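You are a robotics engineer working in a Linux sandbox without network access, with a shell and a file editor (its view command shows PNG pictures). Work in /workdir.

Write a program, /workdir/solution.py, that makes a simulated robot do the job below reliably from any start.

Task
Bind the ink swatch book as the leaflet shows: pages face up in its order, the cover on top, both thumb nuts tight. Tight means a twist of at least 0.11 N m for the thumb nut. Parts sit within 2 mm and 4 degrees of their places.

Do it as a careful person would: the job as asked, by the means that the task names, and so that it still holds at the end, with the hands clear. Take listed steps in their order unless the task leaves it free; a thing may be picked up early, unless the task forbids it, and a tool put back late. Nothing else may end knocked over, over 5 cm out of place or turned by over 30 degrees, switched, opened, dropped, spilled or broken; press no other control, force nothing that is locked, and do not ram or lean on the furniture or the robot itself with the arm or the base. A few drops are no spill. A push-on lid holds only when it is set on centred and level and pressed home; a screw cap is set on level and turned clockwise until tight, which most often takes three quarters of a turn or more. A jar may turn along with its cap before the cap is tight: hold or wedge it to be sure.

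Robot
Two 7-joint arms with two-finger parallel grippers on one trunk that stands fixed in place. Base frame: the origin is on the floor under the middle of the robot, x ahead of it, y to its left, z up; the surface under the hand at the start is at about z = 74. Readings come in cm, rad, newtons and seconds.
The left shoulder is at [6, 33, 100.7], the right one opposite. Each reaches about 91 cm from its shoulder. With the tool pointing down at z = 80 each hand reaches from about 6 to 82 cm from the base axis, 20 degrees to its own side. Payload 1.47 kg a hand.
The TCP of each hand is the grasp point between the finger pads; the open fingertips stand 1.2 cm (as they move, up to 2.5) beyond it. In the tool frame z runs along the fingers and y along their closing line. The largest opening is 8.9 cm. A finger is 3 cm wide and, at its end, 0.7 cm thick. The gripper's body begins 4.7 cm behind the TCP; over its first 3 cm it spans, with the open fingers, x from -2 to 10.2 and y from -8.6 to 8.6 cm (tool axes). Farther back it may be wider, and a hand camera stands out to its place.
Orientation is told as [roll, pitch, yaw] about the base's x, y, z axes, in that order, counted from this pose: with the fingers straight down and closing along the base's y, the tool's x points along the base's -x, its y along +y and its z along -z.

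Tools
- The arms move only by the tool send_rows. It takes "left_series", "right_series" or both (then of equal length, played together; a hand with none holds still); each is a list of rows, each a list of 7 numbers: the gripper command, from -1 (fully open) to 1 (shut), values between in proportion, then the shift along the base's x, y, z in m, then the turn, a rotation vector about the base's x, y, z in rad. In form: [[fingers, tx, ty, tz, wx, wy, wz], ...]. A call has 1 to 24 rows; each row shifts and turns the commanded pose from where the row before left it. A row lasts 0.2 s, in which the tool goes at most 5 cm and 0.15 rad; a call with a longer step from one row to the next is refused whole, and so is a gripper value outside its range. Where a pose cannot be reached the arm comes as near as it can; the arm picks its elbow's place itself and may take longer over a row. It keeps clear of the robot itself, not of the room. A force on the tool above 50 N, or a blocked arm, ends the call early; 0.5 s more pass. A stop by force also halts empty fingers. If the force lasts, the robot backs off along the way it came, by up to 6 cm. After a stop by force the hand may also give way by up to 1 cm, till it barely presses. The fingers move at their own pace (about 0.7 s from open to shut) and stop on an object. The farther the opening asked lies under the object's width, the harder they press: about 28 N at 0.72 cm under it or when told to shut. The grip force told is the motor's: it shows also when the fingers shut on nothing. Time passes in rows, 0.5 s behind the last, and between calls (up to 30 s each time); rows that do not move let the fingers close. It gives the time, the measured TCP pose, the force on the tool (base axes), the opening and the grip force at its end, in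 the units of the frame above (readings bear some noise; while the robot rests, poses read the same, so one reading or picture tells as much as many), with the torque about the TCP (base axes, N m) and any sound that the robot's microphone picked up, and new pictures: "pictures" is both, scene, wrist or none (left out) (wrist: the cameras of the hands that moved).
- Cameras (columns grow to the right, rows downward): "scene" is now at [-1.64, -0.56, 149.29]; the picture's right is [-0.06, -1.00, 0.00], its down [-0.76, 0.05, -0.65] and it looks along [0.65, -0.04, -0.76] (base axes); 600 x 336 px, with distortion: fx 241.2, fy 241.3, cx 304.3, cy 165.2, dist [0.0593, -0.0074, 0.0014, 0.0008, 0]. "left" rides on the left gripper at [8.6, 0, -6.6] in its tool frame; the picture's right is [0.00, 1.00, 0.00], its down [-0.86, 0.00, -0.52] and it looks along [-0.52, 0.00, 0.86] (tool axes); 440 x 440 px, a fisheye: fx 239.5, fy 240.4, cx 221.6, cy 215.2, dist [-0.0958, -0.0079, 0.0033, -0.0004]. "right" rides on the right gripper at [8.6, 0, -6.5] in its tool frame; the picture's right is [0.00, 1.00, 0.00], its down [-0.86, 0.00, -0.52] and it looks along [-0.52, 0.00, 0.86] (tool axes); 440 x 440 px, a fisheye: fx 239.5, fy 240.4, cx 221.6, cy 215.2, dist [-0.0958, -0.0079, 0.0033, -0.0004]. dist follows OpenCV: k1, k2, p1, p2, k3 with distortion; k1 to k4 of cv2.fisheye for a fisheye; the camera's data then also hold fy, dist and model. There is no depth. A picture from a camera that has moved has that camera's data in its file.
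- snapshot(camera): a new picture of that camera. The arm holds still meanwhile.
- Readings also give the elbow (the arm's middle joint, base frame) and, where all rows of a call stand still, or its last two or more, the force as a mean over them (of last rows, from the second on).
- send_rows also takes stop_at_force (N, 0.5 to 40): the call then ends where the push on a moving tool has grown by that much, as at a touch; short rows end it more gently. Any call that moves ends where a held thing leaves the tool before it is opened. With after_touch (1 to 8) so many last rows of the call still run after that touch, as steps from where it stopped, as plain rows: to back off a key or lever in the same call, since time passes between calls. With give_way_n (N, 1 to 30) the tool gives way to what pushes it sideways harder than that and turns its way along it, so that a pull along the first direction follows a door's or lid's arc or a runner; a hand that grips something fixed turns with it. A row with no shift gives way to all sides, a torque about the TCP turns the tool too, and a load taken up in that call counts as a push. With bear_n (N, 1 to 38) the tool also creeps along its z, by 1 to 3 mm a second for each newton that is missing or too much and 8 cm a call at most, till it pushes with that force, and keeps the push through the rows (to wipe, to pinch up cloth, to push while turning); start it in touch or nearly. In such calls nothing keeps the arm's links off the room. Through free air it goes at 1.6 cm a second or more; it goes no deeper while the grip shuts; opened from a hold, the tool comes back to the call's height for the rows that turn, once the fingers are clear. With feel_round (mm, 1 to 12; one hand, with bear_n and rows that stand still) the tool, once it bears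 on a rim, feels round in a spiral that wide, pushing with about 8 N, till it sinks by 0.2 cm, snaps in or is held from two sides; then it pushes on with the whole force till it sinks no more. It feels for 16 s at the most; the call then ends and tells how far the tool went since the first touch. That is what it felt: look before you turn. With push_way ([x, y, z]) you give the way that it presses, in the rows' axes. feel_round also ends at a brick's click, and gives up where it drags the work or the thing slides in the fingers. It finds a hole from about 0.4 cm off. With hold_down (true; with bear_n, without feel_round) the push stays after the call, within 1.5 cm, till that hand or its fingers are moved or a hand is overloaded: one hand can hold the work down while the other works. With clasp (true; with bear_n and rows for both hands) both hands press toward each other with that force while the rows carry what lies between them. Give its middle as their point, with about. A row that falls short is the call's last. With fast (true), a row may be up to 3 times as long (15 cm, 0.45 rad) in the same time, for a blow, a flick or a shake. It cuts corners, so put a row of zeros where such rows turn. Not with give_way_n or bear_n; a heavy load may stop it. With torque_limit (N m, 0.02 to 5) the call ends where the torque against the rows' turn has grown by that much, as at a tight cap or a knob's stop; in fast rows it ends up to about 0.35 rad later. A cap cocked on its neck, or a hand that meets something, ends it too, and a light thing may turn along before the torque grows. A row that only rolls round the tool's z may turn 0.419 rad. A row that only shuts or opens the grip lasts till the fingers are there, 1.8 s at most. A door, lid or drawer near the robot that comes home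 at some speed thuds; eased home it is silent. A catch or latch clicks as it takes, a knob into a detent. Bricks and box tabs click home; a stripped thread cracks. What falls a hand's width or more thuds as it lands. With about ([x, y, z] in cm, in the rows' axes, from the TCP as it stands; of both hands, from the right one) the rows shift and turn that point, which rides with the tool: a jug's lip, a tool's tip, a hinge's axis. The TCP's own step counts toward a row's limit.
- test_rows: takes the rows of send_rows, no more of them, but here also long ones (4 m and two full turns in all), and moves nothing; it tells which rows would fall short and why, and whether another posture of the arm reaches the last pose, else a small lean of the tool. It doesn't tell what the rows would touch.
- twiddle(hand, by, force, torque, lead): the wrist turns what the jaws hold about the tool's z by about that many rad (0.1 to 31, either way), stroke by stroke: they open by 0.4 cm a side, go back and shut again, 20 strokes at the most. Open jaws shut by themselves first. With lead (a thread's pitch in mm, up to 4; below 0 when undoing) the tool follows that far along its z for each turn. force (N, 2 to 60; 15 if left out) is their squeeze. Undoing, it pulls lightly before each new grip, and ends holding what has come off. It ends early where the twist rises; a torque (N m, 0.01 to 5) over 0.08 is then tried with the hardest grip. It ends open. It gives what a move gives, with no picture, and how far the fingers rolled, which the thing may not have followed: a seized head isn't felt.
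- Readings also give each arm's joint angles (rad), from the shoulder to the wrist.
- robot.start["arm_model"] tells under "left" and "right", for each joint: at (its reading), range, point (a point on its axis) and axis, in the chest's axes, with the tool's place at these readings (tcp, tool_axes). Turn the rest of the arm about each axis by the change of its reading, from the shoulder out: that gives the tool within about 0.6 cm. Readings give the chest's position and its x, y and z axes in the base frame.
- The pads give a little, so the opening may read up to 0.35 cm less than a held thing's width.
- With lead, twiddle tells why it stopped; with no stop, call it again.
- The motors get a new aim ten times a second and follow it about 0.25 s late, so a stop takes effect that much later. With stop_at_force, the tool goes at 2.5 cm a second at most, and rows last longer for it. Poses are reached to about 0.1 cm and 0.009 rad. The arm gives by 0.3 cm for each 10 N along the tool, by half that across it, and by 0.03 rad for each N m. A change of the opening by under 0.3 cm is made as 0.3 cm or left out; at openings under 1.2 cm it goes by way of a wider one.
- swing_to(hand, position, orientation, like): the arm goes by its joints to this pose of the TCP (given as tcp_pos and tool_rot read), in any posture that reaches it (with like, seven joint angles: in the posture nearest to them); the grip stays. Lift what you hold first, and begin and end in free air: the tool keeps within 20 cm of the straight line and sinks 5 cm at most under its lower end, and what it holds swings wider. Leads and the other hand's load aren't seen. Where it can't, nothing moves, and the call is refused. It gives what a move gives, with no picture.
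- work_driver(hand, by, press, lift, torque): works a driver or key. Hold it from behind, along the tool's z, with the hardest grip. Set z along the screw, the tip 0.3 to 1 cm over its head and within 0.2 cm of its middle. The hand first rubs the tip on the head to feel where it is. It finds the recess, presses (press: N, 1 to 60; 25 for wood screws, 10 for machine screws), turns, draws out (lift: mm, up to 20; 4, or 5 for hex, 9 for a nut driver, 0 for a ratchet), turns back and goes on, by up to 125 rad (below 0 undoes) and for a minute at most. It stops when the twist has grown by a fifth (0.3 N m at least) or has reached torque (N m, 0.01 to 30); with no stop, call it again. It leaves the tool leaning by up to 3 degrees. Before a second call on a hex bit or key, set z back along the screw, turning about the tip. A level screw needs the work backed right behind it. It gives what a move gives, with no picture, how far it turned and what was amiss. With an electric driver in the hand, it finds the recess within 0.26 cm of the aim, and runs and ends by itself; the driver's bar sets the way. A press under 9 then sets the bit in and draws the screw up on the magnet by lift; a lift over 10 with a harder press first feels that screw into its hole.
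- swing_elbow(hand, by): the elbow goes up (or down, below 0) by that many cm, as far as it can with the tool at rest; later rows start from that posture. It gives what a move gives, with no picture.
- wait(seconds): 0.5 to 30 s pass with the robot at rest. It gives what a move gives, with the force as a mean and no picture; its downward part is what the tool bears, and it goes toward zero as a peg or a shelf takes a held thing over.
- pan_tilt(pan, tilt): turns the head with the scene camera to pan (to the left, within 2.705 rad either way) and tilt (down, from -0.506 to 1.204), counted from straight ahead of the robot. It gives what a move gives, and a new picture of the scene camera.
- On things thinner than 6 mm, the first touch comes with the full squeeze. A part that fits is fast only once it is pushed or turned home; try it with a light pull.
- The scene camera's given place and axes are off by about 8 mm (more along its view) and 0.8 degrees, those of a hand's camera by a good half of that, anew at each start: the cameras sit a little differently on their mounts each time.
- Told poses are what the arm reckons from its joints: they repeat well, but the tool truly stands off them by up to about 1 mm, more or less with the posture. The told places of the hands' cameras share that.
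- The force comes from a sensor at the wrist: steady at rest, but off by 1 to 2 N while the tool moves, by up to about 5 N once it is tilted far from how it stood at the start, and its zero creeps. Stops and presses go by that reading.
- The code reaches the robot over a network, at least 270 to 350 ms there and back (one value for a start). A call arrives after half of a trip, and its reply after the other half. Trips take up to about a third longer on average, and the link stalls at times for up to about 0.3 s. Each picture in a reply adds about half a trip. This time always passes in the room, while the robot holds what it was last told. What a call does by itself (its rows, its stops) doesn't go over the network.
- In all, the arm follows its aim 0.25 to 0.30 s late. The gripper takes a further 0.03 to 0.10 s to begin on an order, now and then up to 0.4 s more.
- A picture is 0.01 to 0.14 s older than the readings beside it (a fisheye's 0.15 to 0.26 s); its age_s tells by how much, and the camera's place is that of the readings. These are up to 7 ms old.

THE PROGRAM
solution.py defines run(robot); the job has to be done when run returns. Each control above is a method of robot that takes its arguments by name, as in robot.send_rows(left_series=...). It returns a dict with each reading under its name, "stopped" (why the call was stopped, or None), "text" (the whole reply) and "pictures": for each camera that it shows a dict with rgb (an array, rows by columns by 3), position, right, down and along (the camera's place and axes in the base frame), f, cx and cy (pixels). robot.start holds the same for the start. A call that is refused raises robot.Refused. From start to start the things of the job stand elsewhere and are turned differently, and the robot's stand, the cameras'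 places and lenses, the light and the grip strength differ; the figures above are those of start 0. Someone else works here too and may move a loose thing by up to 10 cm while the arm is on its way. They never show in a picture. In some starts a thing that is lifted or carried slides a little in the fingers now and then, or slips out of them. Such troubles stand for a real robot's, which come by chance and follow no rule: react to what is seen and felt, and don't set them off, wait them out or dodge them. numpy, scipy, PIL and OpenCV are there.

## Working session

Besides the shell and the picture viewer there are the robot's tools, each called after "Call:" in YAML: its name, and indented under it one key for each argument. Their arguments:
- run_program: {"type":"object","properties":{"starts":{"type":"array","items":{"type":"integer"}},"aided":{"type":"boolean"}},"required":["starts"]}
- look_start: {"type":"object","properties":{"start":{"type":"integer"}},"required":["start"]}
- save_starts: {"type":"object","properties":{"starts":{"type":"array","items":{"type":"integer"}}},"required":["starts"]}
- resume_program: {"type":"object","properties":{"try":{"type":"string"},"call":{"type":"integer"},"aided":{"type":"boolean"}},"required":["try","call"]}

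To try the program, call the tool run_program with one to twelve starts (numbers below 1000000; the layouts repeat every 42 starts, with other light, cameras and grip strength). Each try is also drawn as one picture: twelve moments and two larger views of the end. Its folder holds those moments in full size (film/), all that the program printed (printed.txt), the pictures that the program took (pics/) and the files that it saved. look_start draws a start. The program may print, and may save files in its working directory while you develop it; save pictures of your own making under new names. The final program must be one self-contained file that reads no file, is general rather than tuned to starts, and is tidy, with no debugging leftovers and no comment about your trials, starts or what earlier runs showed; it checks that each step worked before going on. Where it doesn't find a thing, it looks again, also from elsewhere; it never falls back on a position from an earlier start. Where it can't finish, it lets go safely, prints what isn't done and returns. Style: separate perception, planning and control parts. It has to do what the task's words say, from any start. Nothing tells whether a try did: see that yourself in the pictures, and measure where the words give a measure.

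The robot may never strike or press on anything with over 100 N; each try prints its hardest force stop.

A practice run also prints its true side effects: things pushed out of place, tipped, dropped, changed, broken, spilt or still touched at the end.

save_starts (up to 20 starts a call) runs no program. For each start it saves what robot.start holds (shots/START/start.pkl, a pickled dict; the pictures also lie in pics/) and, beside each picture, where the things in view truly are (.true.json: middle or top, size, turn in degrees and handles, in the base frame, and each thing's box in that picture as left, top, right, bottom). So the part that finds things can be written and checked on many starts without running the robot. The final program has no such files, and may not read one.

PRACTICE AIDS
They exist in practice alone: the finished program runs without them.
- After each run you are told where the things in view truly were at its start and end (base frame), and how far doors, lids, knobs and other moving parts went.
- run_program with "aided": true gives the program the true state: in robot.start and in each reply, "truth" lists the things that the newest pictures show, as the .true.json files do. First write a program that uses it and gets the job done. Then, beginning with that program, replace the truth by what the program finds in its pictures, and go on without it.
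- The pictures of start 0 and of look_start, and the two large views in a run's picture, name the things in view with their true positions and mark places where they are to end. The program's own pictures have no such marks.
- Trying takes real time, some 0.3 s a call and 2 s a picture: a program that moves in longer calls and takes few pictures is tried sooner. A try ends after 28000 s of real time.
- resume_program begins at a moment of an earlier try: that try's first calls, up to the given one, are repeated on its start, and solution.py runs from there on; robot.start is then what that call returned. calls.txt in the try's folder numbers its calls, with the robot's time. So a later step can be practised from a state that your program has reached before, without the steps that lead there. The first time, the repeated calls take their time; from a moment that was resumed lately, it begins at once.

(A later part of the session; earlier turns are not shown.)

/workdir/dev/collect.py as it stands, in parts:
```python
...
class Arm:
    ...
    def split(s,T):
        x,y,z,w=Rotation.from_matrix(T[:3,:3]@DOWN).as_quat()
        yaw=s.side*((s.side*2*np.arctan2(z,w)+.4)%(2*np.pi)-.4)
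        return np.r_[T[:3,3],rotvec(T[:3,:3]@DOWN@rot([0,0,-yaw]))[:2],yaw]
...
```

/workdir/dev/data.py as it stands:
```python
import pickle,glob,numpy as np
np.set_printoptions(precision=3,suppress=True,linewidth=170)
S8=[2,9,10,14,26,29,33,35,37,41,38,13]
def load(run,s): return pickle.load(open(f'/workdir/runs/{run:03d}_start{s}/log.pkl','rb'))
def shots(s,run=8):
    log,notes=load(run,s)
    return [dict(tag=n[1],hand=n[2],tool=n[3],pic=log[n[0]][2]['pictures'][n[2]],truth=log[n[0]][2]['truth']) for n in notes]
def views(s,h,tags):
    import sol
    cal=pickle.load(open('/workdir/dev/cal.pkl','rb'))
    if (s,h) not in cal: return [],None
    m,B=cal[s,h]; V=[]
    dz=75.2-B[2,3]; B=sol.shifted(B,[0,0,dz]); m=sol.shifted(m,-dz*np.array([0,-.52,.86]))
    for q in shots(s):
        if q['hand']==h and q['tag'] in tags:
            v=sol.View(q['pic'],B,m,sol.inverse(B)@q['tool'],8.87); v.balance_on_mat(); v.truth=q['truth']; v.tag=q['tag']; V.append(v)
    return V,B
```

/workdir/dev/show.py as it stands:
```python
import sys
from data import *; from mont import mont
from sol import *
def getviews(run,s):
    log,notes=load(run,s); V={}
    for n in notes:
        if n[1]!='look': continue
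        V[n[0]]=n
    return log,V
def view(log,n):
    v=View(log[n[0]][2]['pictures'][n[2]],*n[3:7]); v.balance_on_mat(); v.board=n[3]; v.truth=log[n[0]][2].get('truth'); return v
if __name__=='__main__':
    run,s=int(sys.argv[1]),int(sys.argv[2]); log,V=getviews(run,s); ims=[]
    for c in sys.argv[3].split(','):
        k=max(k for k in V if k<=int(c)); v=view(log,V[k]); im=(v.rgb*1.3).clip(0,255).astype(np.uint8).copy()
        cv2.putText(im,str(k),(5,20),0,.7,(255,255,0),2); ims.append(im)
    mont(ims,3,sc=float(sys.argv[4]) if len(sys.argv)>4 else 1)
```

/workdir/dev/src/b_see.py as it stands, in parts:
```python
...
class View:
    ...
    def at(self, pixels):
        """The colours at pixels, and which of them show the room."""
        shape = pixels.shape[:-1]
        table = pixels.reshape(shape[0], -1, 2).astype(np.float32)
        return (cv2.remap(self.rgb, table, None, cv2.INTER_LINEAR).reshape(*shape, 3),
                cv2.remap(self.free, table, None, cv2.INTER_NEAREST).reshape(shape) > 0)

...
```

```bash
cd /workdir/dev; cat > /tmp/a.py <<'E'
import sys; sys.path.insert(0,'/workdir/dev')
from data import *
log,notes=load(17,109)
for i in range(186,204):
    n,kw,o=log[i]
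    t=o.get('truth')
    print(i,n,{k:(len(v) if isinstance(v,list) else v) for k,v in kw.items()},o.get('left_tcp_pos'),o.get('left_ft_force'),o.get('left_wrist_torque'),o.get('left_opening'),(o.get('stopped') or '')[:150])
    if t:
        for x in (t if isinstance(t,list) else t.get('things',[])):
            s=str(x)
            if 'nut' in s or 'cover' in s or 'plate' in s: print('     ',s[:200])
E
python3 /tmp/a.py; python3 show.py 17 109 188,194,198,201,205,249 1
```

```text
186 send_rows {'left_series': 2} [64.03, 24.16, 79.88] [-0.3, 0.6, 0.2] [-0.1, -0.05, 0.0] 3.26 
      {'name': 'swatch book cover', 'centre': [69.8, -4.5, 76.3], 'size': [13.2, 3.0, 0.2], 'yaw': -90.0, 'tilt': 0, 'foot_top_z': [76.2, 76.4]}
      {'name': 'thumb nut', 'centre': [55.4, -9.4, 75.4], 'size': [2.1, 2.1, 1.1], 'yaw': -121.0, 'tilt': 0, 'foot_top_z': [74.9, 76.0]}
      {'name': 'thumb nut', 'centre': [64.1, 24.4, 74.5], 'size': [2.1, 2.1, 1.1], 'yaw': 102.0, 'tilt': 0, 'foot_top_z': [74.0, 75.1]}
      {'name': 'binding plate', 'centre': [68.4, -4.5, 76.1], 'size': [13.2, 5.7, 2.4], 'yaw': -90.0, 'tilt': 0, 'foot_top_z': [74.9, 77.3]}
187 send_rows {'left_series': 2} [64.07, 24.12, 79.16] [-0.3, 0.5, 0.4] [-0.07, -0.06, -0.01] 3.26 
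      {'name': 'swatch book cover', 'centre': [69.8, -4.5, 76.3], 'size': [13.2, 3.0, 0.2], 'yaw': -90.0, 'tilt': 0, 'foot_top_z': [76.2, 76.4]}
      {'name': 'thumb nut', 'centre': [55.4, -9.4, 75.4], 'size': [2.1, 2.1, 1.1], 'yaw': -121.0, 'tilt': 0, 'foot_top_z': [74.9, 76.0]}
      {'name': 'thumb nut', 'centre': [64.1, 24.4, 74.5], 'size': [2.1, 2.1, 1.1], 'yaw': 102.0, 'tilt': 0, 'foot_top_z': [74.0, 75.1]}
      {'name': 'binding plate', 'centre': [68.4, -4.5, 76.1], 'size': [13.2, 5.7, 2.4], 'yaw': -90.0, 'tilt': 0, 'foot_top_z': [74.9, 77.3]}
188 snapshot {'camera': 'left'} None None None None 
      {'name': 'swatch book cover', 'centre': [69.8, -4.5, 76.3], 'size': [13.2, 3.0, 0.2], 'yaw': -90.0, 'tilt': 0, 'foot_top_z': [76.2, 76.4]}
      {'name': 'thumb nut', 'centre': [55.4, -9.4, 75.4], 'size': [2.1, 2.1, 1.1], 'yaw': -121.0, 'tilt': 0, 'foot_top_z': [74.9, 76.0]}
      {'name': 'thumb nut', 'centre': [64.1, 24.4, 74.5], 'size': [2.1, 2.1, 1.1], 'yaw': 102.0, 'tilt': 0, 'foot_top_z': [74.0, 75.1]}
      {'name': 'binding plate', 'centre': [68.4, -4.5, 76.1], 'size': [13.2, 5.7, 2.4], 'yaw': -90.0, 'tilt': 0, 'foot_top_z': [74.9, 77.3]}
189 send_rows {'left_series': 9, 'stop_at_force': 4} [64.05, 24.12, 77.07] [-0.6, 0.5, 0.0] [-0.08, -0.1, -0.01] 3.26 
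      {'name': 'swatch book cover', 'centre': [69.8, -4.5, 76.3], 'size': [13.2, 3.0, 0.2], 'yaw': -90.0, 'tilt': 0, 'foot_top_z': [76.2, 76.4]}
      {'name': 'thumb nut', 'centre': [55.4, -9.4, 75.4], 'size': [2.1, 2.1, 1.1], 'yaw': -121.0, 'tilt': 0, 'foot_top_z': [74.9, 76.0]}
      {'name': 'thumb nut', 'centre': [64.1, 24.4, 74.5], 'size': [2.1, 2.1, 1.1], 'yaw': 102.0, 'tilt': 0, 'foot_top_z': [74.0, 75.1]}
      {'name': 'binding plate', 'centre': [68.4, -4.5, 76.1], 'size': [13.2, 5.7, 2.4], 'yaw': -90.0, 'tilt': 0, 'foot_top_z': [74.9, 77.3]}
190 send_rows {'left_series': 2} [64.04, 24.13, 77.08] [-0.5, 0.6, 0.2] [-0.1, -0.08, -0.01] 2.05 
      {'name': 'swatch book cover', 'centre': [69.8, -4.5, 76.3], 'size': [13.2, 3.0, 0.2], 'yaw': -90.0, 'tilt': 0, 'foot_top_z': [76.2, 76.4]}
      {'name': 'thumb nut', 'centre': [55.4, -9.4, 75.4], 'size': [2.1, 2.1, 1.1], 'yaw': -121.0, 'tilt': 0, 'foot_top_z': [74.9, 76.0]}
      {'name': 'thumb nut', 'centre': [64.0, 24.4, 74.6], 'size': [2.1, 2.1, 1.1], 'yaw': 103.0, 'tilt': 1, 'foot_top_z': [74.0, 75.1]}
      {'name': 'binding plate', 'centre': [68.4, -4.5, 76.1], 'size': [13.2, 5.7, 2.4], 'yaw': -90.0, 'tilt': 0, 'foot_top_z': [74.9, 77.3]}
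191 send_rows {'left_series': 4} [64.07, 24.12, 79.01] [-0.4, 0.5, -0.2] [-0.06, -0.07, 0.0] 2.05 
      {'name': 'swatch book cover', 'centre': [69.8, -4.5, 76.3], 'size': [13.2, 3.0, 0.2], 'yaw': -90.0, 'tilt': 0, 'foot_top_z': [76.2, 76.4]}
      {'name': 'thumb nut', 'centre': [55.4, -9.4, 75.4], 'size': [2.1, 2.1, 1.1], 'yaw': -121.0, 'tilt': 0, 'foot_top_z': [74.9, 76.0]}
      {'name': 'thumb nut', 'centre': [64.1, 24.4, 76.5], 'size': [2.1, 2.1, 1.1], 'yaw': 103.0, 'tilt': 1, 'foot_top_z': [75.9, 77.0]}
      {'name': 'binding plate', 'centre': [68.4, -4.5, 76.1], 'size': [13.2, 5.7, 2.4], 'yaw': -90.0, 'tilt': 0, 'foot_top_z': [74.9, 77.3]}
192 send_rows {'left_series': 10} [69.76, 0.03, 81.29] [-0.6, 0.2, 0.0] [-0.04, -0.08, -0.01] 2.05 
      {'name': 'swatch book cover', 'centre': [69.8, -4.5, 76.3], 'size': [13.2, 3.0, 0.2], 'yaw': -90.0, 'tilt': 0, 'foot_top_z': [76.2, 76.4]}
      {'name': 'thumb nut', 'centre': [55.4, -9.4, 75.4], 'size': [2.1, 2.1, 1.1], 'yaw': -121.0, 'tilt': 0, 'foot_top_z': [74.9, 76.0]}
      {'name': 'thumb nut', 'centre': [69.9, 0.2, 78.5], 'size': [2.1, 2.1, 1.1], 'yaw': 56.0, 'tilt': 2, 'foot_top_z': [77.9, 79.1]}
      {'name': 'binding plate', 'centre': [68.4, -4.5, 76.1], 'size': [13.2, 5.7, 2.4], 'yaw': -90.0, 'tilt': 0, 'foot_top_z': [74.9, 77.3]}
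193 send_rows {'left_series': 2} [69.76, 0.07, 81.02] [-0.2, 0.5, -0.2] [-0.07, -0.03, 0.0] 2.05 
      {'name': 'swatch book cover', 'centre': [69.8, -4.5, 76.3], 'size': [13.2, 3.0, 0.2], 'yaw': -90.0, 'tilt': 0, 'foot_top_z': [76.2, 76.4]}
      {'name': 'thumb nut', 'centre': [55.4, -9.4, 75.4], 'size': [2.1, 2.1, 1.1], 'yaw': -121.0, 'tilt': 0, 'foot_top_z': [74.9, 76.0]}
      {'name': 'thumb nut', 'centre': [69.9, 0.2, 78.2], 'size': [2.1, 2.1, 1.1], 'yaw': 56.0, 'tilt': 2, 'foot_top_z': [77.6, 78.8]}
      {'name': 'binding plate', 'centre': [68.4, -4.5, 76.1], 'size': [13.2, 5.7, 2.4], 'yaw': -90.0, 'tilt': 0, 'foot_top_z': [74.9, 77.3]}
194 snapshot {'camera': 'left'} None None None None 
      {'name': 'swatch book cover', 'centre': [69.8, -4.5, 76.3], 'size': [13.2, 3.0, 0.2], 'yaw': -90.0, 'tilt': 0, 'foot_top_z': [76.2, 76.4]}
      {'name': 'thumb nut', 'centre': [55.4, -9.4, 75.4], 'size': [2.1, 2.1, 1.1], 'yaw': -121.0, 'tilt': 0, 'foot_top_z': [74.9, 76.0]}
      {'name': 'thumb nut', 'centre': [69.9, 0.2, 78.2], 'size': [2.1, 2.1, 1.1], 'yaw': 56.0, 'tilt': 2, 'foot_top_z': [77.7, 78.8]}
      {'name': 'binding plate', 'centre': [68.4, -4.5, 76.1], 'size': [13.2, 5.7, 2.4], 'yaw': -90.0, 'tilt': 0, 'foot_top_z': [74.9, 77.3]}
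195 send_rows {'left_series': 2} [69.74, -0.04, 80.75] [-0.2, 0.3, -0.1] [-0.05, -0.02, 0.0] 2.05 
      {'name': 'swatch book cover', 'centre': [69.8, -4.5, 76.3], 'size': [13.2, 3.0, 0.2], 'yaw': -90.0, 'tilt': 0, 'foot_top_z': [76.2, 76.4]}
      {'name': 'thumb nut', 'centre': [55.4, -9.4, 75.4], 'size': [2.1, 2.1, 1.1], 'yaw': -121.0, 'tilt': 0, 'foot_top_z': [74.9, 76.0]}
      {'name': 'thumb nut', 'centre': [69.9, 0.1, 78.0], 'size': [2.1, 2.1, 1.1], 'yaw': 55.0, 'tilt': 1, 'foot_top_z': [77.4, 78.5]}
      {'name': 'binding plate', 'centre': [68.4, -4.5, 76.1], 'size': [13.2, 5.7, 2.4], 'yaw': -90.0, 'tilt': 0, 'foot_top_z': [74.9, 77.3]}
196 send_rows {'left_series': 16, 'stop_at_force': 3} [69.75, -0.01, 80.21] [-0.3, 0.5, 0.2] [-0.04, -0.11, 0.0] 2.05 stopped in row 11 (left hand): the force on the tool changed by as much as was asked; the commanded pose now lies on the row's line, as far along as t
      {'name': 'swatch book cover', 'centre': [69.8, -4.5, 76.3], 'size': [13.2, 3.0, 0.2], 'yaw': -90.0, 'tilt': 0, 'foot_top_z': [76.2, 76.4]}
      {'name': 'thumb nut', 'centre': [55.4, -9.4, 75.4], 'size': [2.1, 2.1, 1.1], 'yaw': -121.0, 'tilt': 0, 'foot_top_z': [74.9, 76.0]}
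      {'name': 'thumb nut', 'centre': [70.0, 0.1, 77.4], 'size': [2.1, 2.1, 1.1], 'yaw': 55.0, 'tilt': 0, 'foot_top_z': [76.9, 78.0]}
      {'name': 'binding plate', 'centre': [68.4, -4.5, 76.1], 'size': [13.2, 5.7, 2.4], 'yaw': -90.0, 'tilt': 0, 'foot_top_z': [74.9, 77.3]}
197 send_rows {'left_series': 3} [69.75, -0.09, 80.98] [-0.2, 0.3, -0.8] [-0.02, -0.04, -0.01] 2.05 
      {'name': 'swatch book cover', 'centre': [69.8, -4.5, 77.0], 'size': [13.2, 3.0, 0.2], 'yaw': -90.0, 'tilt': 1, 'foot_top_z': [76.8, 77.2]}
      {'name': 'thumb nut', 'centre': [55.4, -9.4, 75.4], 'size': [2.1, 2.1, 1.1], 'yaw': -121.0, 'tilt': 0, 'foot_top_z': [74.9, 76.0]}
      {'name': 'thumb nut', 'centre': [69.9, 0.1, 78.2], 'size': [2.1, 2.1, 1.1], 'yaw': 56.0, 'tilt': 1, 'foot_top_z': [77.6, 78.7]}
      {'name': 'binding plate', 'centre': [68.4, -4.5, 76.8], 'size': [13.2, 5.7, 2.4], 'yaw': -90.0, 'tilt': 1, 'foot_top_z': [75.5, 78.1]}
198 snapshot {'camera': 'left'} None None None None 
      {'name': 'swatch book cover', 'centre': [69.8, -4.5, 77.0], 'size': [13.2, 3.0, 0.2], 'yaw': -90.0, 'tilt': 1, 'foot_top_z': [76.8, 77.2]}
      {'name': 'thumb nut', 'centre': [55.4, -9.4, 75.4], 'size': [2.1, 2.1, 1.1], 'yaw': -121.0, 'tilt': 0, 'foot_top_z': [74.9, 76.0]}
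      {'name': 'thumb nut', 'centre': [69.9, 0.1, 78.2], 'size': [2.1, 2.1, 1.1], 'yaw': 56.0, 'tilt': 1, 'foot_top_z': [77.6, 78.7]}
      {'name': 'binding plate', 'centre': [68.4, -4.5, 76.8], 'size': [13.2, 5.7, 2.4], 'yaw': -90.0, 'tilt': 1, 'foot_top_z': [75.5, 78.1]}
199 send_rows {'left_series': 5} [60.33, -0.45, 81.18] [0.1, 0.2, -1.0] [-0.01, -0.02, 0.01] 2.05 
      {'name': 'swatch book cover', 'centre': [60.4, -4.8, 77.2], 'size': [13.2, 3.0, 0.2], 'yaw': -90.0, 'tilt': 1, 'foot_top_z': [77.0, 77.4]}
      {'name': 'thumb nut', 'centre': [55.2, -9.4, 75.5], 'size': [2.1, 2.1, 1.1], 'yaw': -124.0, 'tilt': 0, 'foot_top_z': [74.9, 76.0]}
      {'name': 'thumb nut', 'centre': [60.5, -0.3, 78.4], 'size': [2.1, 2.1, 1.1], 'yaw': 56.0, 'tilt': 1, 'foot_top_z': [77.8, 78.9]}
      {'name': 'binding plate', 'centre': [59.0, -4.9, 77.0], 'size': [13.2, 5.7, 2.4], 'yaw': -89.0, 'tilt': 1, 'foot_top_z': [75.7, 78.3]}
200 send_rows {'left_series': 14, 'stop_at_force': 4} [60.46, -0.44, 80.21] [-0.2, 0.4, 0.2] [-0.07, -0.09, -0.01] 2.05 stopped in row 7 (left hand): the force on the tool changed by as much as was asked; the commanded pose now lies on the row's line, as far along as th
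      {'name': 'swatch book cover', 'centre': [60.5, -4.9, 76.3], 'size': [13.2, 3.0, 0.2], 'yaw': -90.0, 'tilt': 0, 'foot_top_z': [76.2, 76.4]}
      {'name': 'thumb nut', 'centre': [55.2, -9.4, 75.4], 'size': [2.1, 2.1, 1.1], 'yaw': -124.0, 'tilt': 0, 'foot_top_z': [74.9, 76.0]}
      {'name': 'thumb nut', 'centre': [60.6, -0.3, 77.4], 'size': [2.1, 2.1, 1.1], 'yaw': 56.0, 'tilt': 0, 'foot_top_z': [76.9, 78.0]}
      {'name': 'binding plate', 'centre': [59.1, -4.9, 76.1], 'size': [13.2, 5.7, 2.4], 'yaw': -90.0, 'tilt': 0, 'foot_top_z': [74.9, 77.3]}
201 send_rows {'left_series': 2} [60.47, -0.45, 80.22] [-0.5, 0.3, 0.3] [-0.04, -0.07, -0.01] 3.04 
      {'name': 'swatch book cover', 'centre': [60.5, -4.9, 76.3], 'size': [13.2, 3.0, 0.2], 'yaw': -90.0, 'tilt': 0, 'foot_top_z': [76.2, 76.4]}
      {'name': 'thumb nut', 'centre': [55.2, -9.4, 75.4], 'size': [2.1, 2.1, 1.1], 'yaw': -124.0, 'tilt': 0, 'foot_top_z': [74.9, 76.0]}
      {'name': 'thumb nut', 'centre': [60.6, -0.3, 77.4], 'size': [2.1, 2.1, 1.1], 'yaw': 56.0, 'tilt': 0, 'foot_top_z': [76.9, 78.0]}
      {'name': 'binding plate', 'centre': [59.1, -4.9, 76.1], 'size': [13.2, 5.7, 2.4], 'yaw': -90.0, 'tilt': 0, 'foot_top_z': [74.9, 77.3]}
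202 send_rows {'left_series': 4} [60.36, -0.46, 84.24] [0.0, 0.4, 0.2] [-0.06, -0.01, 0.0] 3.04 
      {'name': 'swatch book cover', 'centre': [60.5, -4.9, 76.3], 'size': [13.2, 3.0, 0.2], 'yaw': -90.0, 'tilt': 0, 'foot_top_z': [76.2, 76.4]}
      {'name': 'thumb nut', 'centre': [55.2, -9.4, 75.4], 'size': [2.1, 2.1, 1.1], 'yaw': -124.0, 'tilt': 0, 'foot_top_z': [74.9, 76.0]}
      {'name': 'thumb nut', 'centre': [60.6, -0.3, 77.4], 'size': [2.1, 2.1, 1.1], 'yaw': 56.0, 'tilt': 0, 'foot_top_z': [76.9, 78.0]}
      {'name': 'binding plate', 'centre': [59.1, -4.9, 76.1], 'size': [13.2, 5.7, 2.4], 'yaw': -90.0, 'tilt': 0, 'foot_top_z': [74.9, 77.3]}
203 send_rows {'left_series': 2} [60.36, -0.46, 84.19] [0.0, 0.4, 0.3] [-0.07, 0.0, 0.0] 8.9 
      {'name': 'swatch book cover', 'centre': [60.5, -4.9, 76.3], 'size': [13.2, 3.0, 0.2], 'yaw': -90.0, 'tilt': 0, 'foot_top_z': [76.2, 76.4]}
      {'name': 'thumb nut', 'centre': [55.2, -9.4, 75.4], 'size': [2.1, 2.1, 1.1], 'yaw': -124.0, 'tilt': 0, 'foot_top_z': [74.9, 76.0]}
      {'name': 'thumb nut', 'centre': [60.6, -0.3, 77.4], 'size': [2.1, 2.1, 1.1], 'yaw': 56.0, 'tilt': 0, 'foot_top_z': [76.9, 78.0]}
      {'name': 'binding plate', 'centre': [59.1, -4.9, 76.1], 'size': [13.2, 5.7, 2.4], 'yaw': -90.0, 'tilt': 0, 'foot_top_z': [74.9, 77.3]}
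```

View /workdir/v.png

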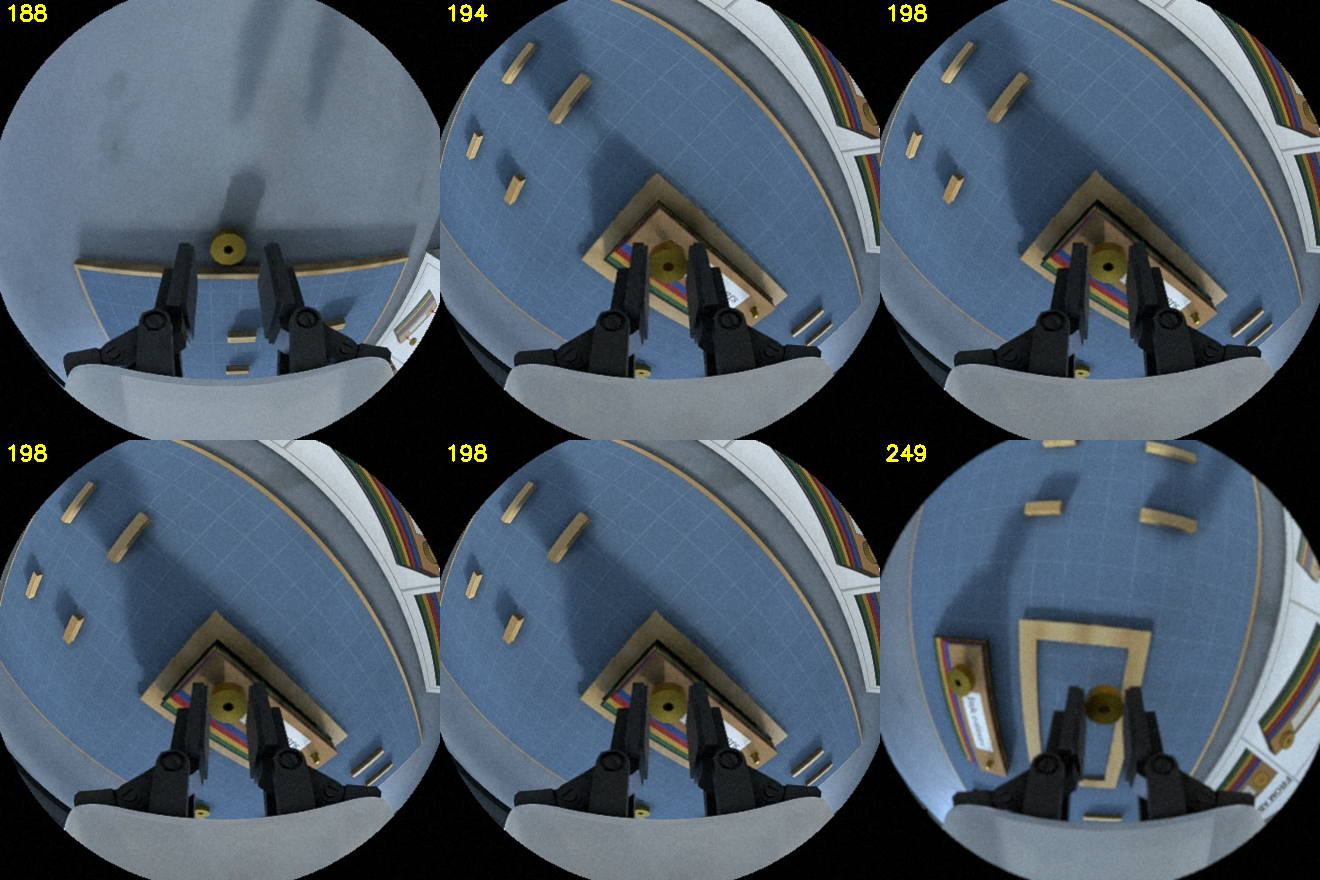

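```bash
cd /workdir/dev; cat > /tmp/a.py <<'E'
import sys; sys.path.insert(0,'/workdir/dev')
from data import *
log,notes=load(17,116)
hit=[i for i,(n,kw,o) in enumerate(log) if o.get('stopped') and 'as was asked' not in o['stopped'] and 'torque' not in o['stopped']]
print(hit)
for h in hit:
  for i in range(h-5,h+4):
    n,kw,o=log[i]
    hand='left' if 'left_series' in kw else 'right'
    print(i,n,{k:(len(v) if isinstance(v,list) else v) for k,v in kw.items()},o.get(hand+'_tcp_pos'),o.get(hand+'_ft_force'),o.get(hand+'_wrist_torque'),o.get(hand+'_opening'),(o.get('stopped') or '')[:350])
E
python3 /tmp/a.py; cat /workdir/runs/017_start116/trace.txt | cut -c1-170 | grep -v twist | sed -n 1,140p
```

```text
[123]
118 send_rows {'left_series': 2} [69.17, 5.59, 80.07] [0.0, 0.4, 0.1] [-0.05, 0.0, 0.0] 4.21 
119 snapshot {'camera': 'left'} None None None None 
120 send_rows {'left_series': 3} [69.2, 5.6, 79.54] [0.1, 0.6, -0.2] [-0.08, 0.03, 0.01] 4.21 
121 send_rows {'left_series': 10, 'stop_at_force': 4} [69.19, 5.56, 78.44] [0.1, 0.6, -0.2] [-0.08, 0.01, 0.0] 4.21 
122 snapshot {'camera': 'left'} None None None None 
123 send_rows {'left_series': 2, 'stop_at_force': 6} [69.19, 5.56, 78.31] [0.9, 1.1, 1.5] [-0.04, 0.01, -0.02] 3.51 stopped in row 2 (left hand): the force on the tool passed its limit at 50 N (the readings are from after the stop); the commanded pose is now the measured one
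124 send_rows {'left_series': 2} [69.19, 5.52, 78.27] [-0.1, 0.4, -0.3] [-0.06, 0.0, 0.0] 5.45 
125 send_rows {'left_series': 5} [69.15, 5.53, 81.22] [-0.1, 0.3, -0.2] [-0.04, -0.01, 0.0] 5.45 
126 send_rows {'left_series': 2} [69.15, 5.53, 81.21] [-0.3, 0.5, -0.1] [-0.07, -0.04, 0.0] 8.87 
17 31 calibrated left [68.456  5.548 75.178] -0.0 [-0.31   0.018  0.153]
28 55 survey left {'red': ([ 4.224, 17.977,  0.73 ]), 'cover': ([-3.171, 17.963,  0.73 ])} [([-14.825,  13.125,   0.   ]), ([-17.806,   3.856,   0.   ])]
32 72 stopped left  the force on the tool changed b  along as the tool got [-7.956 -0.001  2.192] [-0.4  0.3  0. ]
33 72 felt left -0.008 75.171 [-0.4  0.3  0. ]
48 103 calibrated right [68.432  5.432 75.146] 0.002 [-0.138  0.22   0.248]
56 118 survey right {'red': ([ 4.224, 17.977,  0.73 ]), 'cover': ([-3.171, 17.963,  0.73 ]), 'green': ([  3.626, -17.978,   0.73 ]), 'gold': ([-11.573, -17.978,   0.73 ])
60 134 stopped right : the force on the tool changed   along as the tool got [-7.969  0.034  2.284] [ 0.  -0.5  0.6]
61 134 felt right 0.085 75.23 [ 0.  -0.5  0.6]
65 140 plan green right [  3.629 -18.035   0.73 ] [ 0.    -3.219  1.536] [-0.     0.1   -0.995] [0.15 0.   0.23]
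72 151 take right 5.4 5.39 15.8 [-0.1  0.   0.1]
76 156 sighting [0.148 0.007 3.091] (([-0.003, -0.005, -0.134]), ([-0.04 ,  0.01 ,  0.001])) [ 0.011 -0.037  0.007]
79 161 sighting [0.134 0.046 1.614] (([-0.002, -0.002,  0.015]), ([-0.007,  0.008,  0.001])) [-0.004 -0.021 -0.013]
84 168 sighting [0.14  0.021 0.333] (([-0.01 ,  0.021,  0.103]), ([ 0.011, -0.018,  0.   ])) [-0.018 -0.023  0.001]
86 171 plan gold left [-11.559 -17.993   0.73 ] [0.    0.    1.642] [ 0.  0. -1.] [0.45 0.   0.46]
94 188 take left 4.8 4.81 16.1 [-0.2  0.2 -0.1]
98 194 sighting [ 0.498 -0.024  3.229] (([0.068, 0.028, 0.01 ]), ([0.009, 0.016, 0.001])) [-0.001  0.011  0.008]
101 199 sighting [ 0.458 -0.013  1.612] (([-0.01 , -0.034,  0.103]), ([ 0.003,  0.018, -0.   ])) [-0.012  0.009  0.032]
106 206 sighting [ 0.47  -0.014  0.438] (([ 0.02 , -0.014, -0.022]), ([ 0.003,  0.023, -0.002])) [-0.013  0.005  0.005]
108 209 plan red left [ 4.229 17.993  0.73 ] [0.    0.    1.717] [ 0.  0. -1.] [0.75 0.   0.69]
115 220 take left 4.2 4.21 15.2 [-0.5  0.5  0. ]
119 226 sighting [0.777 0.067 3.228] (([0.076, 0.011, 0.058]), ([ 0.011,  0.027, -0.001])) [-0.015  0.022 -0.006]
122 230 sighting [0.788 0.06  1.586] (([-0.009,  0.038, -0.012]), ([0.003, 0.037, 0.   ])) [ 0.005 -0.003 -0.01 ]
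123 233 stopped left the force on the tool passed its s now the measured one [0.734 0.012 3.139] [0.9 1.1 1.5]
127 238 sighting [ 0.7   -0.069  0.827] (([-0.05 , -0.069,  0.137]), ([-0.012, -0.04 ,  0.   ])) [0.014 0.002 0.025]
130 245 plan blue right [ -3.485 -18.037   0.73 ] [ 0.    -1.982  1.796] [-0.     0.199 -0.98 ] [1.05 0.   0.92]
137 257 take right 3.6 3.6 16.5 [-0.1  0.1 -0.5]
141 262 sighting [1.084 0.04  3.245] (([0.021, 0.048, 0.08 ]), ([-0.011,  0.026,  0.003])) [ 0.004 -0.042 -0.   ]
144 267 sighting [ 1.075 -0.03   1.651] (([ 0.   , -0.005, -0.012]), ([ 0.001,  0.033, -0.   ])) [-0.011 -0.028 -0.003]
149 273 sighting [ 1.085 -0.038  0.934] (([ 0.035, -0.038,  0.014]), ([-0.002,  0.011, -0.002])) [-0.01  -0.027 -0.016]
152 281 plan cover left [-3.211 18.028  0.73 ] [0.    0.    1.817] [ 0.  0. -1.] [1.35 0.   1.15]
159 293 take left 3.0 2.99 16.1 [-0.4  0.6  0.2]
163 298 sighting [1.414 0.1   3.154] (([ 0.031,  0.045, -0.027]), ([ 0.011, -0.003, -0.004])) [-0.012 -0.019 -0.002]
166 302 sighting [ 1.382 -0.012  1.592] (([-0.002,  0.003,  0.018]), ([-0.003,  0.011, -0.001])) [-0.018  0.003 -0.002]
171 309 sighting [ 1.353 -0.021  1.137] (([ 0.003, -0.021, -0.013]), ([0.002, 0.011, 0.001])) [-0.004 -0.001  0.005]
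171 309 CHECKPOINT
177 324 nut [-14.679  13.082   0.463] [ 0.04  -0.023  0.999]
182 338 track_nut [ 0.028 -0.087  0.   ] 0.075 0.9488926
184 344 take left 2.05 2.09 27.3 [-0.4  0.3  0.2]
188 349 track_nut [ 0.029 -0.038  0.   ] 0.344 0.99440664
190 354 stopped left  the force on the tool changed b  along as the tool got [1.602 4.653 4.509] [-0.3  0.4  0.5]
190 354 set on [-0.007  0.003  0.   ] [1.589 4.637 2.37 ] [-0.3  0.4  0.5]
196 370 track_nut [ 0.     0.    -0.044] 0.074 0.9846959
199 377 take left 2.05 2.09 16.7 [0. 0. 0.]
205 390 take left 2.05 2.09 16.8 [-0.9  0.2  2.4]
211 403 take left 2.05 2.03 16.5 [-0.1  0.3 -0.1]
217 415 take left 2.05 2.03 18.6 [-0.5  0.2 -0.2]
223 428 take left 2.05 2.09 18.7 [ 0.  -0.1 -0.1]
229 441 take left 2.05 2.09 16.8 [-0.1  0.3  2.6]
235 453 take left 2.05 2.09 20.8 [ 0.   0.2 -0.2]
241 466 take left 2.05 2.09 16.0 [-0.3  0.   0. ]
242 468 stopped left the torque grew by the amount as s now the measured one [1.502 4.533 4.149] [-0.8  0.3 -0.2]
248 477 take left 2.05 2.09 28.0 [ 0.3 -0.8  1. ]
249 479 stopped left the torque grew by the amount as s now the measured one [1.582 4.623 4.279] [ 0.1 -0.5  0.7]
270 502 track_nut [ 0.     0.    -0.007] 0.63 0.9890488
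276 515 nut [-17.878   3.956  -0.407] [-0.005 -0.008  1.   ]
280 525 track_nut [-0.155  0.032  0.   ] 0.028 0.9550339
282 530 take left 2.05 2.09 27.2 [-0.5  0.2  0.5]
286 536 track_nut [-0.006 -0.058  0.   ] 0.102 0.9892099
288 542 stopped left  the force on the tool changed b  along as the tool got [ 1.326 -4.818  4.629] [-0.4  0.5  0.5]
288 542 set on [ 0.021 -0.005  0.002] [ 1.592 -4.59   2.329] [-0.4  0.5  0.5]
293 556 track_nut [ 0.     0.    -0.092] 0.172 0.9888064
296 562 take left 2.05 2.03 16.7 [-0.1 -0.3  0.2]
304 583 take left 2.05 2.09 16.8 [-1.3  0.5  2.2]
312 604 take left 2.05 2.09 16.3 [-0.3  0.   0. ]
320 625 take left 2.05 2.03 16.5 [-0.3  0.3 -0.1]
328 646 take left 2.05 2.09 21.7 [ 0.   0.2 -0.5]
336 667 take left 2.05 2.09 17.2 [-0.7  0.6 -0.3]
344 688 take left 2.05 2.03 15.8 [-0.8  0.  -0.7]
352 708 take left 2.05 2.09 21.0 [-0.3  0.4 -0.5]
360 729 take left 2.05 2.09 16.8 [-0.6  0.3 -0.3]
368 751 take left 2.05 2.03 16.3 [-0.2  0.4 -0.1]
376 772 take left 2.05 2.09 21.9 [-0.5  0.3 -0.2]
384 793 take left 2.05 2.09 16.3 [-0.2  0.6 -0.1]
393 816 take left 2.05 2.03 27.6 [-0.7  0.7 -0.4]
398 830 take left 2.05 2.09 21.7 [-0.4  0.2 -0.3]
399 831 stopped left the torque grew by the amount as s now the measured one [ 1.286 -4.838  4.069] [ 0.6 -0.3 -0.3]
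405 840 take left 2.05 2.03 28.2 [ 0.1 -0.7  0. ]
406 841 stopped left the torque grew by the amount as s now the measured one [ 1.356 -4.828  4.129] [-0.3  0.5  0.4]
421 857 track_nut [0.    0.    0.069] 0.281 0.9868687
```

```bash
cd /workdir/dev; cat > /tmp/a.py <<'E'
import sys; sys.path.insert(0,'/workdir/dev')
from data import *
log,notes=load(17,116)
for i in range(115,127):
    n,kw,o=log[i]
    print(i,n,np.array(kw.get('left_series',[]))[:3].tolist() if i in(123,124) else '',o.get('time_s'),o.get('left_tcp_pos'),o.get('left_opening'),o.get('left_gripper_force'))
    for x in o.get('truth',[]):
        if 'page' in x['name'] and abs(x['size'][1]-4.2)<0.1: print('    ',x)
print(log[123][2]['text'])
E
python3 /tmp/a.py; python3 show.py 17 116 119,122,127 1; cat /workdir/runs/017_start116/printed.txt; ls /workdir/runs/017_start116
```

```text
115 send_rows  220.4 [72.71, 23.54, 77.63] 4.21 15.2
     {'name': 'red swatch page', 'centre': [72.7, 23.5, 75.8], 'size': [13.2, 4.2, 0.2], 'yaw': -90.0, 'tilt': 0, 'foot_top_z': [75.7, 76.0]}
116 send_rows  221.8 [72.69, 23.51, 79.19] 4.21 15.2
     {'name': 'red swatch page', 'centre': [72.7, 23.5, 77.4], 'size': [13.2, 4.2, 0.2], 'yaw': -90.0, 'tilt': 0, 'foot_top_z': [77.3, 77.5]}
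117 send_rows  224.3 [69.23, 5.49, 80.86] 4.21 15.0
     {'name': 'red swatch page', 'centre': [69.3, 5.5, 79.1], 'size': [13.2, 4.2, 0.2], 'yaw': -90.0, 'tilt': 0, 'foot_top_z': [78.9, 79.2]}
118 send_rows  225.5 [69.17, 5.59, 80.07] 4.21 15.9
     {'name': 'red swatch page', 'centre': [69.2, 5.6, 78.3], 'size': [13.2, 4.2, 0.2], 'yaw': -90.0, 'tilt': 0, 'foot_top_z': [78.1, 78.4]}
119 snapshot  None None None None
     {'name': 'red swatch page', 'centre': [69.2, 5.6, 78.3], 'size': [13.2, 4.2, 0.2], 'yaw': -90.0, 'tilt': 0, 'foot_top_z': [78.1, 78.4]}
120 send_rows  227.6 [69.2, 5.6, 79.54] 4.21 15.4
     {'name': 'red swatch page', 'centre': [69.2, 5.5, 77.7], 'size': [13.2, 4.2, 0.2], 'yaw': -90.0, 'tilt': 1, 'foot_top_z': [77.5, 77.9]}
121 send_rows  230.4 [69.19, 5.56, 78.44] 4.21 14.9
     {'name': 'red swatch page', 'centre': [69.2, 5.5, 76.6], 'size': [13.2, 4.2, 0.2], 'yaw': -90.0, 'tilt': 1, 'foot_top_z': [76.4, 76.8]}
122 snapshot  None None None None
     {'name': 'red swatch page', 'centre': [69.2, 5.5, 76.6], 'size': [13.2, 4.2, 0.2], 'yaw': -90.0, 'tilt': 1, 'foot_top_z': [76.5, 76.8]}
123 send_rows [[0.15445321307779025, 3.762769914317232e-08, 7.34025365289881e-08, -0.0016098621226853993, 0.0, 0.0, 0.0], [0.15445321307779025, 3.762769914317232e-08, 7.34025365289881e-08, -0.0016098621226853993, 0.0, 0.0, 0.0]] 232.7 [69.19, 5.56, 78.31] 3.51 0.1
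     {'name': 'red swatch page', 'centre': [69.1, 5.4, 75.8], 'size': [13.2, 4.2, 0.2], 'yaw': -90.0, 'tilt': 0, 'foot_top_z': [75.6, 75.9]}
124 send_rows [[-0.21758737316798205, 0.0, 0.0, 0.0, 0.0, 0.0, 0.0], [-0.21758737316798205, 0.0, 0.0, 0.0, 0.0, 0.0, 0.0]] 234.1 [69.19, 5.52, 78.27] 5.45 0.0
     {'name': 'red swatch page', 'centre': [69.1, 5.4, 75.8], 'size': [13.2, 4.2, 0.2], 'yaw': -90.0, 'tilt': 0, 'foot_top_z': [75.7, 75.9]}
125 send_rows  235.9 [69.15, 5.53, 81.22] 5.45 0.0
     {'name': 'red swatch page', 'centre': [69.1, 5.4, 75.8], 'size': [13.2, 4.2, 0.2], 'yaw': -90.0, 'tilt': 0, 'foot_top_z': [75.7, 75.9]}
126 send_rows  237.5 [69.15, 5.53, 81.21] 8.87 0.1
     {'name': 'red swatch page', 'centre': [69.1, 5.4, 75.8], 'size': [13.2, 4.2, 0.2], 'yaw': -90.0, 'tilt': 0, 'foot_top_z': [75.7, 75.9]}
time_s: 232.7
left_tcp_pos: [69.19, 5.56, 78.31]
left_tool_rot: [-0.005, 0.007, 1.569]
left_ft_force: [0.9, 1.1, 1.5]
left_wrist_torque: [-0.04, 0.01, -0.02]
left_opening: 3.51
left_gripper_force: 0.1
left_joint angles: [0.461, 0.99, -0.091, 1.082, 0.093, 1.068, -1.204]
left_elbow: [30.67, 21.3, 112.38]
right_tcp_pos: [51.98, -41.93, 97.07]
right_tool_rot: [0.005, -0.003, -2.136]
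right_ft_force: [0.1, -0.1, -0.5]
right_wrist_torque: [0.0, 0.01, 0.0]
right_opening: 8.87
right_gripper_force: 0.1
right_joint angles: [0.168, -0.009, -0.356, 2.04, -0.009, 1.105, -1.189]
right_elbow: [10.9, -34.0, 129.99]
left joints allow a turn about the tool's z of: [2.094, -4.538]
chest position: [-0.01, 0.01, 100.72]
chest axes: [[1.0, 0.0, 0.0], [0.0, 1.0, 0.0], [0.0, 0.0, 1.0]]
head pan, tilt: [0.019, 0.864]
stops so far: 1, the hardest at 50 N
stopped in row 2 (left hand): the force on the tool passed its limit at 50 N (the readings are from after the stop); the commanded pose is now the measured one
calls.txt
film
film.png
log.pkl
pics
printed.txt
solution.py
state171.pkl
trace.txt
```

View /workdir/v.png

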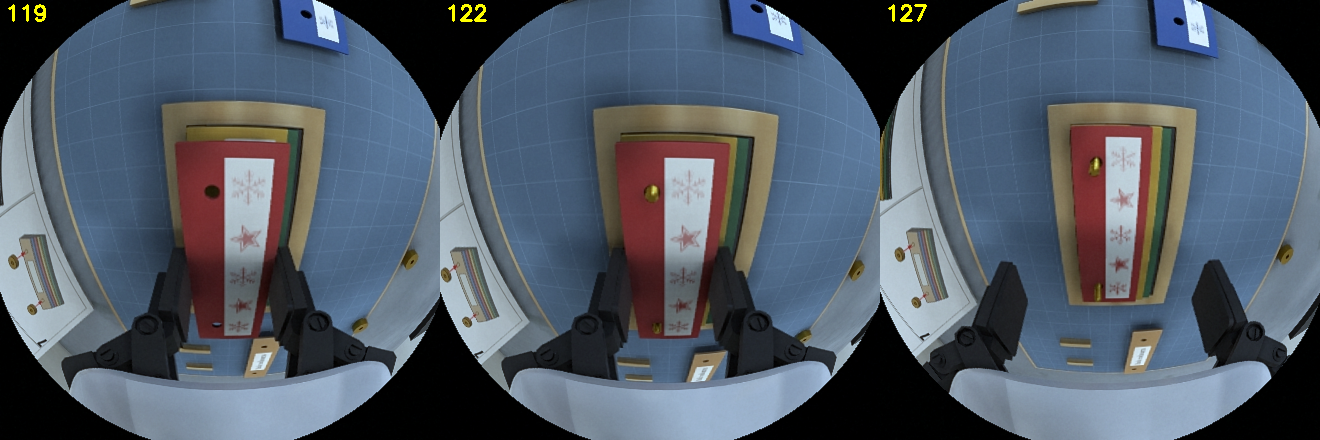

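```bash
cd /workdir/dev; cat > /tmp/a.py <<'E'
import sys,glob,pickle,re
for f in sorted(glob.glob('/workdir/runs/*/log.pkl')):
    try: log,notes=pickle.load(open(f,'rb'))
    except Exception as e: continue
    for i,(n,kw,o) in enumerate(log):
        s=o.get('stopped')
        if s and 'as was asked' not in s and 'torque' not in s:
            hand='left' if 'left_series' in kw else 'right'
            print(f.split('/')[-2],i,{k:(len(v) if isinstance(v,list) else v) for k,v in kw.items()},o.get(hand+'_tcp_pos'),log[i-1][2].get(hand+'_opening'),o.get(hand+'_opening'),s[:110],re.findall('hardest at.*',o['text']))
E
python3 /tmp/a.py; df -h /workdir | tail -1; nproc
```

```text
009_start41 132 {'right_series': 5} [62.88, -0.54, 79.74] 3.72 3.57 stopped in row 3 (right hand): the held thing left the tool; the commanded pose is now the measured one []
009_start41 143 {'right_series': 2} [62.87, 3.45, 78.99] 3.93 3.76 stopped in row 2 (right hand): the held thing left the tool; the commanded pose is now the measured one []
010_start2 94 {'right_series': 8} [52.06, -17.57, 79.57] 4.68 4.44 stopped in row 1 (right hand): the held thing left the tool; the commanded pose is now the measured one []
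012_start10 187 {'left_series': 10} [64.41, -0.39, 81.11] 2.08 1.33 stopped in row 8 (left hand): the held thing left the tool; the commanded pose is now the measured one []
012_start2 1290 {'left_series': 6} [65.78, 5.6, 81.02] 2.07 1.32 stopped in row 5 (left hand): the held thing left the tool; the commanded pose is now the measured one []
012_start41 186 {'left_series': 2} [64.47, 3.1, 77.55] 5.4 3.89 stopped in row 2 (left hand): the held thing left the tool; the commanded pose is now the measured one []
012_start41 198 {'left_series': 3} [64.51, 6.14, 78.71] 4.2 3.67 stopped in row 3 (left hand): the held thing left the tool; the commanded pose is now the measured one []
014_start68 117 {'left_series': 8} [64.63, 2.86, 80.85] 4.2 3.65 stopped in row 7 (left hand): the held thing left the tool; the commanded pose is now the measured one []
014_start68 152 {'right_series': 8} [64.09, -1.16, 80.92] 3.6 3.05 stopped in row 7 (right hand): the held thing left the tool; the commanded pose is now the measured one []
014_start68 164 {'right_series': 2} [61.22, -7.5, 78.14] 4.85 3.05 stopped in row 2 (right hand): the held thing left the tool; the commanded pose is now the measured one []
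014_start68 331 {'left_series': 14} [49.36, 17.36, 81.64] 2.08 1.27 stopped in row 10 (left hand): the held thing left the tool; the commanded pose is now the measured one []
014_start75 186 {'left_series': 4} [58.07, 29.16, 79.04] 2.03 1.36 stopped in row 4 (left hand): the held thing left the tool; the commanded pose is now the measured one []
014_start75 203 {'left_series': 14} [55.08, 25.92, 81.59] 2.09 1.28 stopped in row 5 (left hand): the held thing left the tool; the commanded pose is now the measured one []
014_start75 222 {'left_series': 14} [51.35, 16.79, 80.79] 2.09 1.33 stopped in row 14 (left hand): the held thing left the tool; the commanded pose is now the measured one []
014_start79 187 {'left_series': 10} [58.63, 16.8, 80.98] 2.08 1.27 stopped in row 9 (left hand): the held thing left the tool; the commanded pose is now the measured one []
014_start79 205 {'left_series': 4} [60.78, 22.99, 79.74] 2.04 1.15 stopped in row 4 (left hand): the held thing left the tool; the commanded pose is now the measured one []
014_start86 190 {'left_series': 8} [61.86, 7.96, 81.1] 2.07 1.29 stopped in row 6 (left hand): the held thing left the tool; the commanded pose is now the measured one []
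016_start101 181 {'left_series': 2} [60.56, 5.42, 77.64] 3.01 2.34 stopped in row 2 (left hand): the held thing left the tool; the commanded pose is now the measured one []
016_start89 187 {'left_series': 10} [69.81, 5.88, 80.94] 2.09 1.31 stopped in row 9 (left hand): the held thing left the tool; the commanded pose is now the measured one []
016_start96 215 {'right_series': 2} [60.38, -1.6, 77.64] 3.01 2.48 stopped in row 2 (right hand): the held thing left the tool; the commanded pose is now the measured one []
017_start106 161 {'left_series': 8} [61.84, 12.6, 81.03] 3.0 2.52 stopped in row 4 (left hand): the held thing left the tool; the commanded pose is now the measured one []
017_start116 123 {'left_series': 2, 'stop_at_force': 6} [69.19, 5.56, 78.31] None 3.51 stopped in row 2 (left hand): the force on the tool passed its limit at 50 N (the readings are from after the  ['hardest at 50 N']
/dev/vda        252G  5.5G   76G   7% /
2
```

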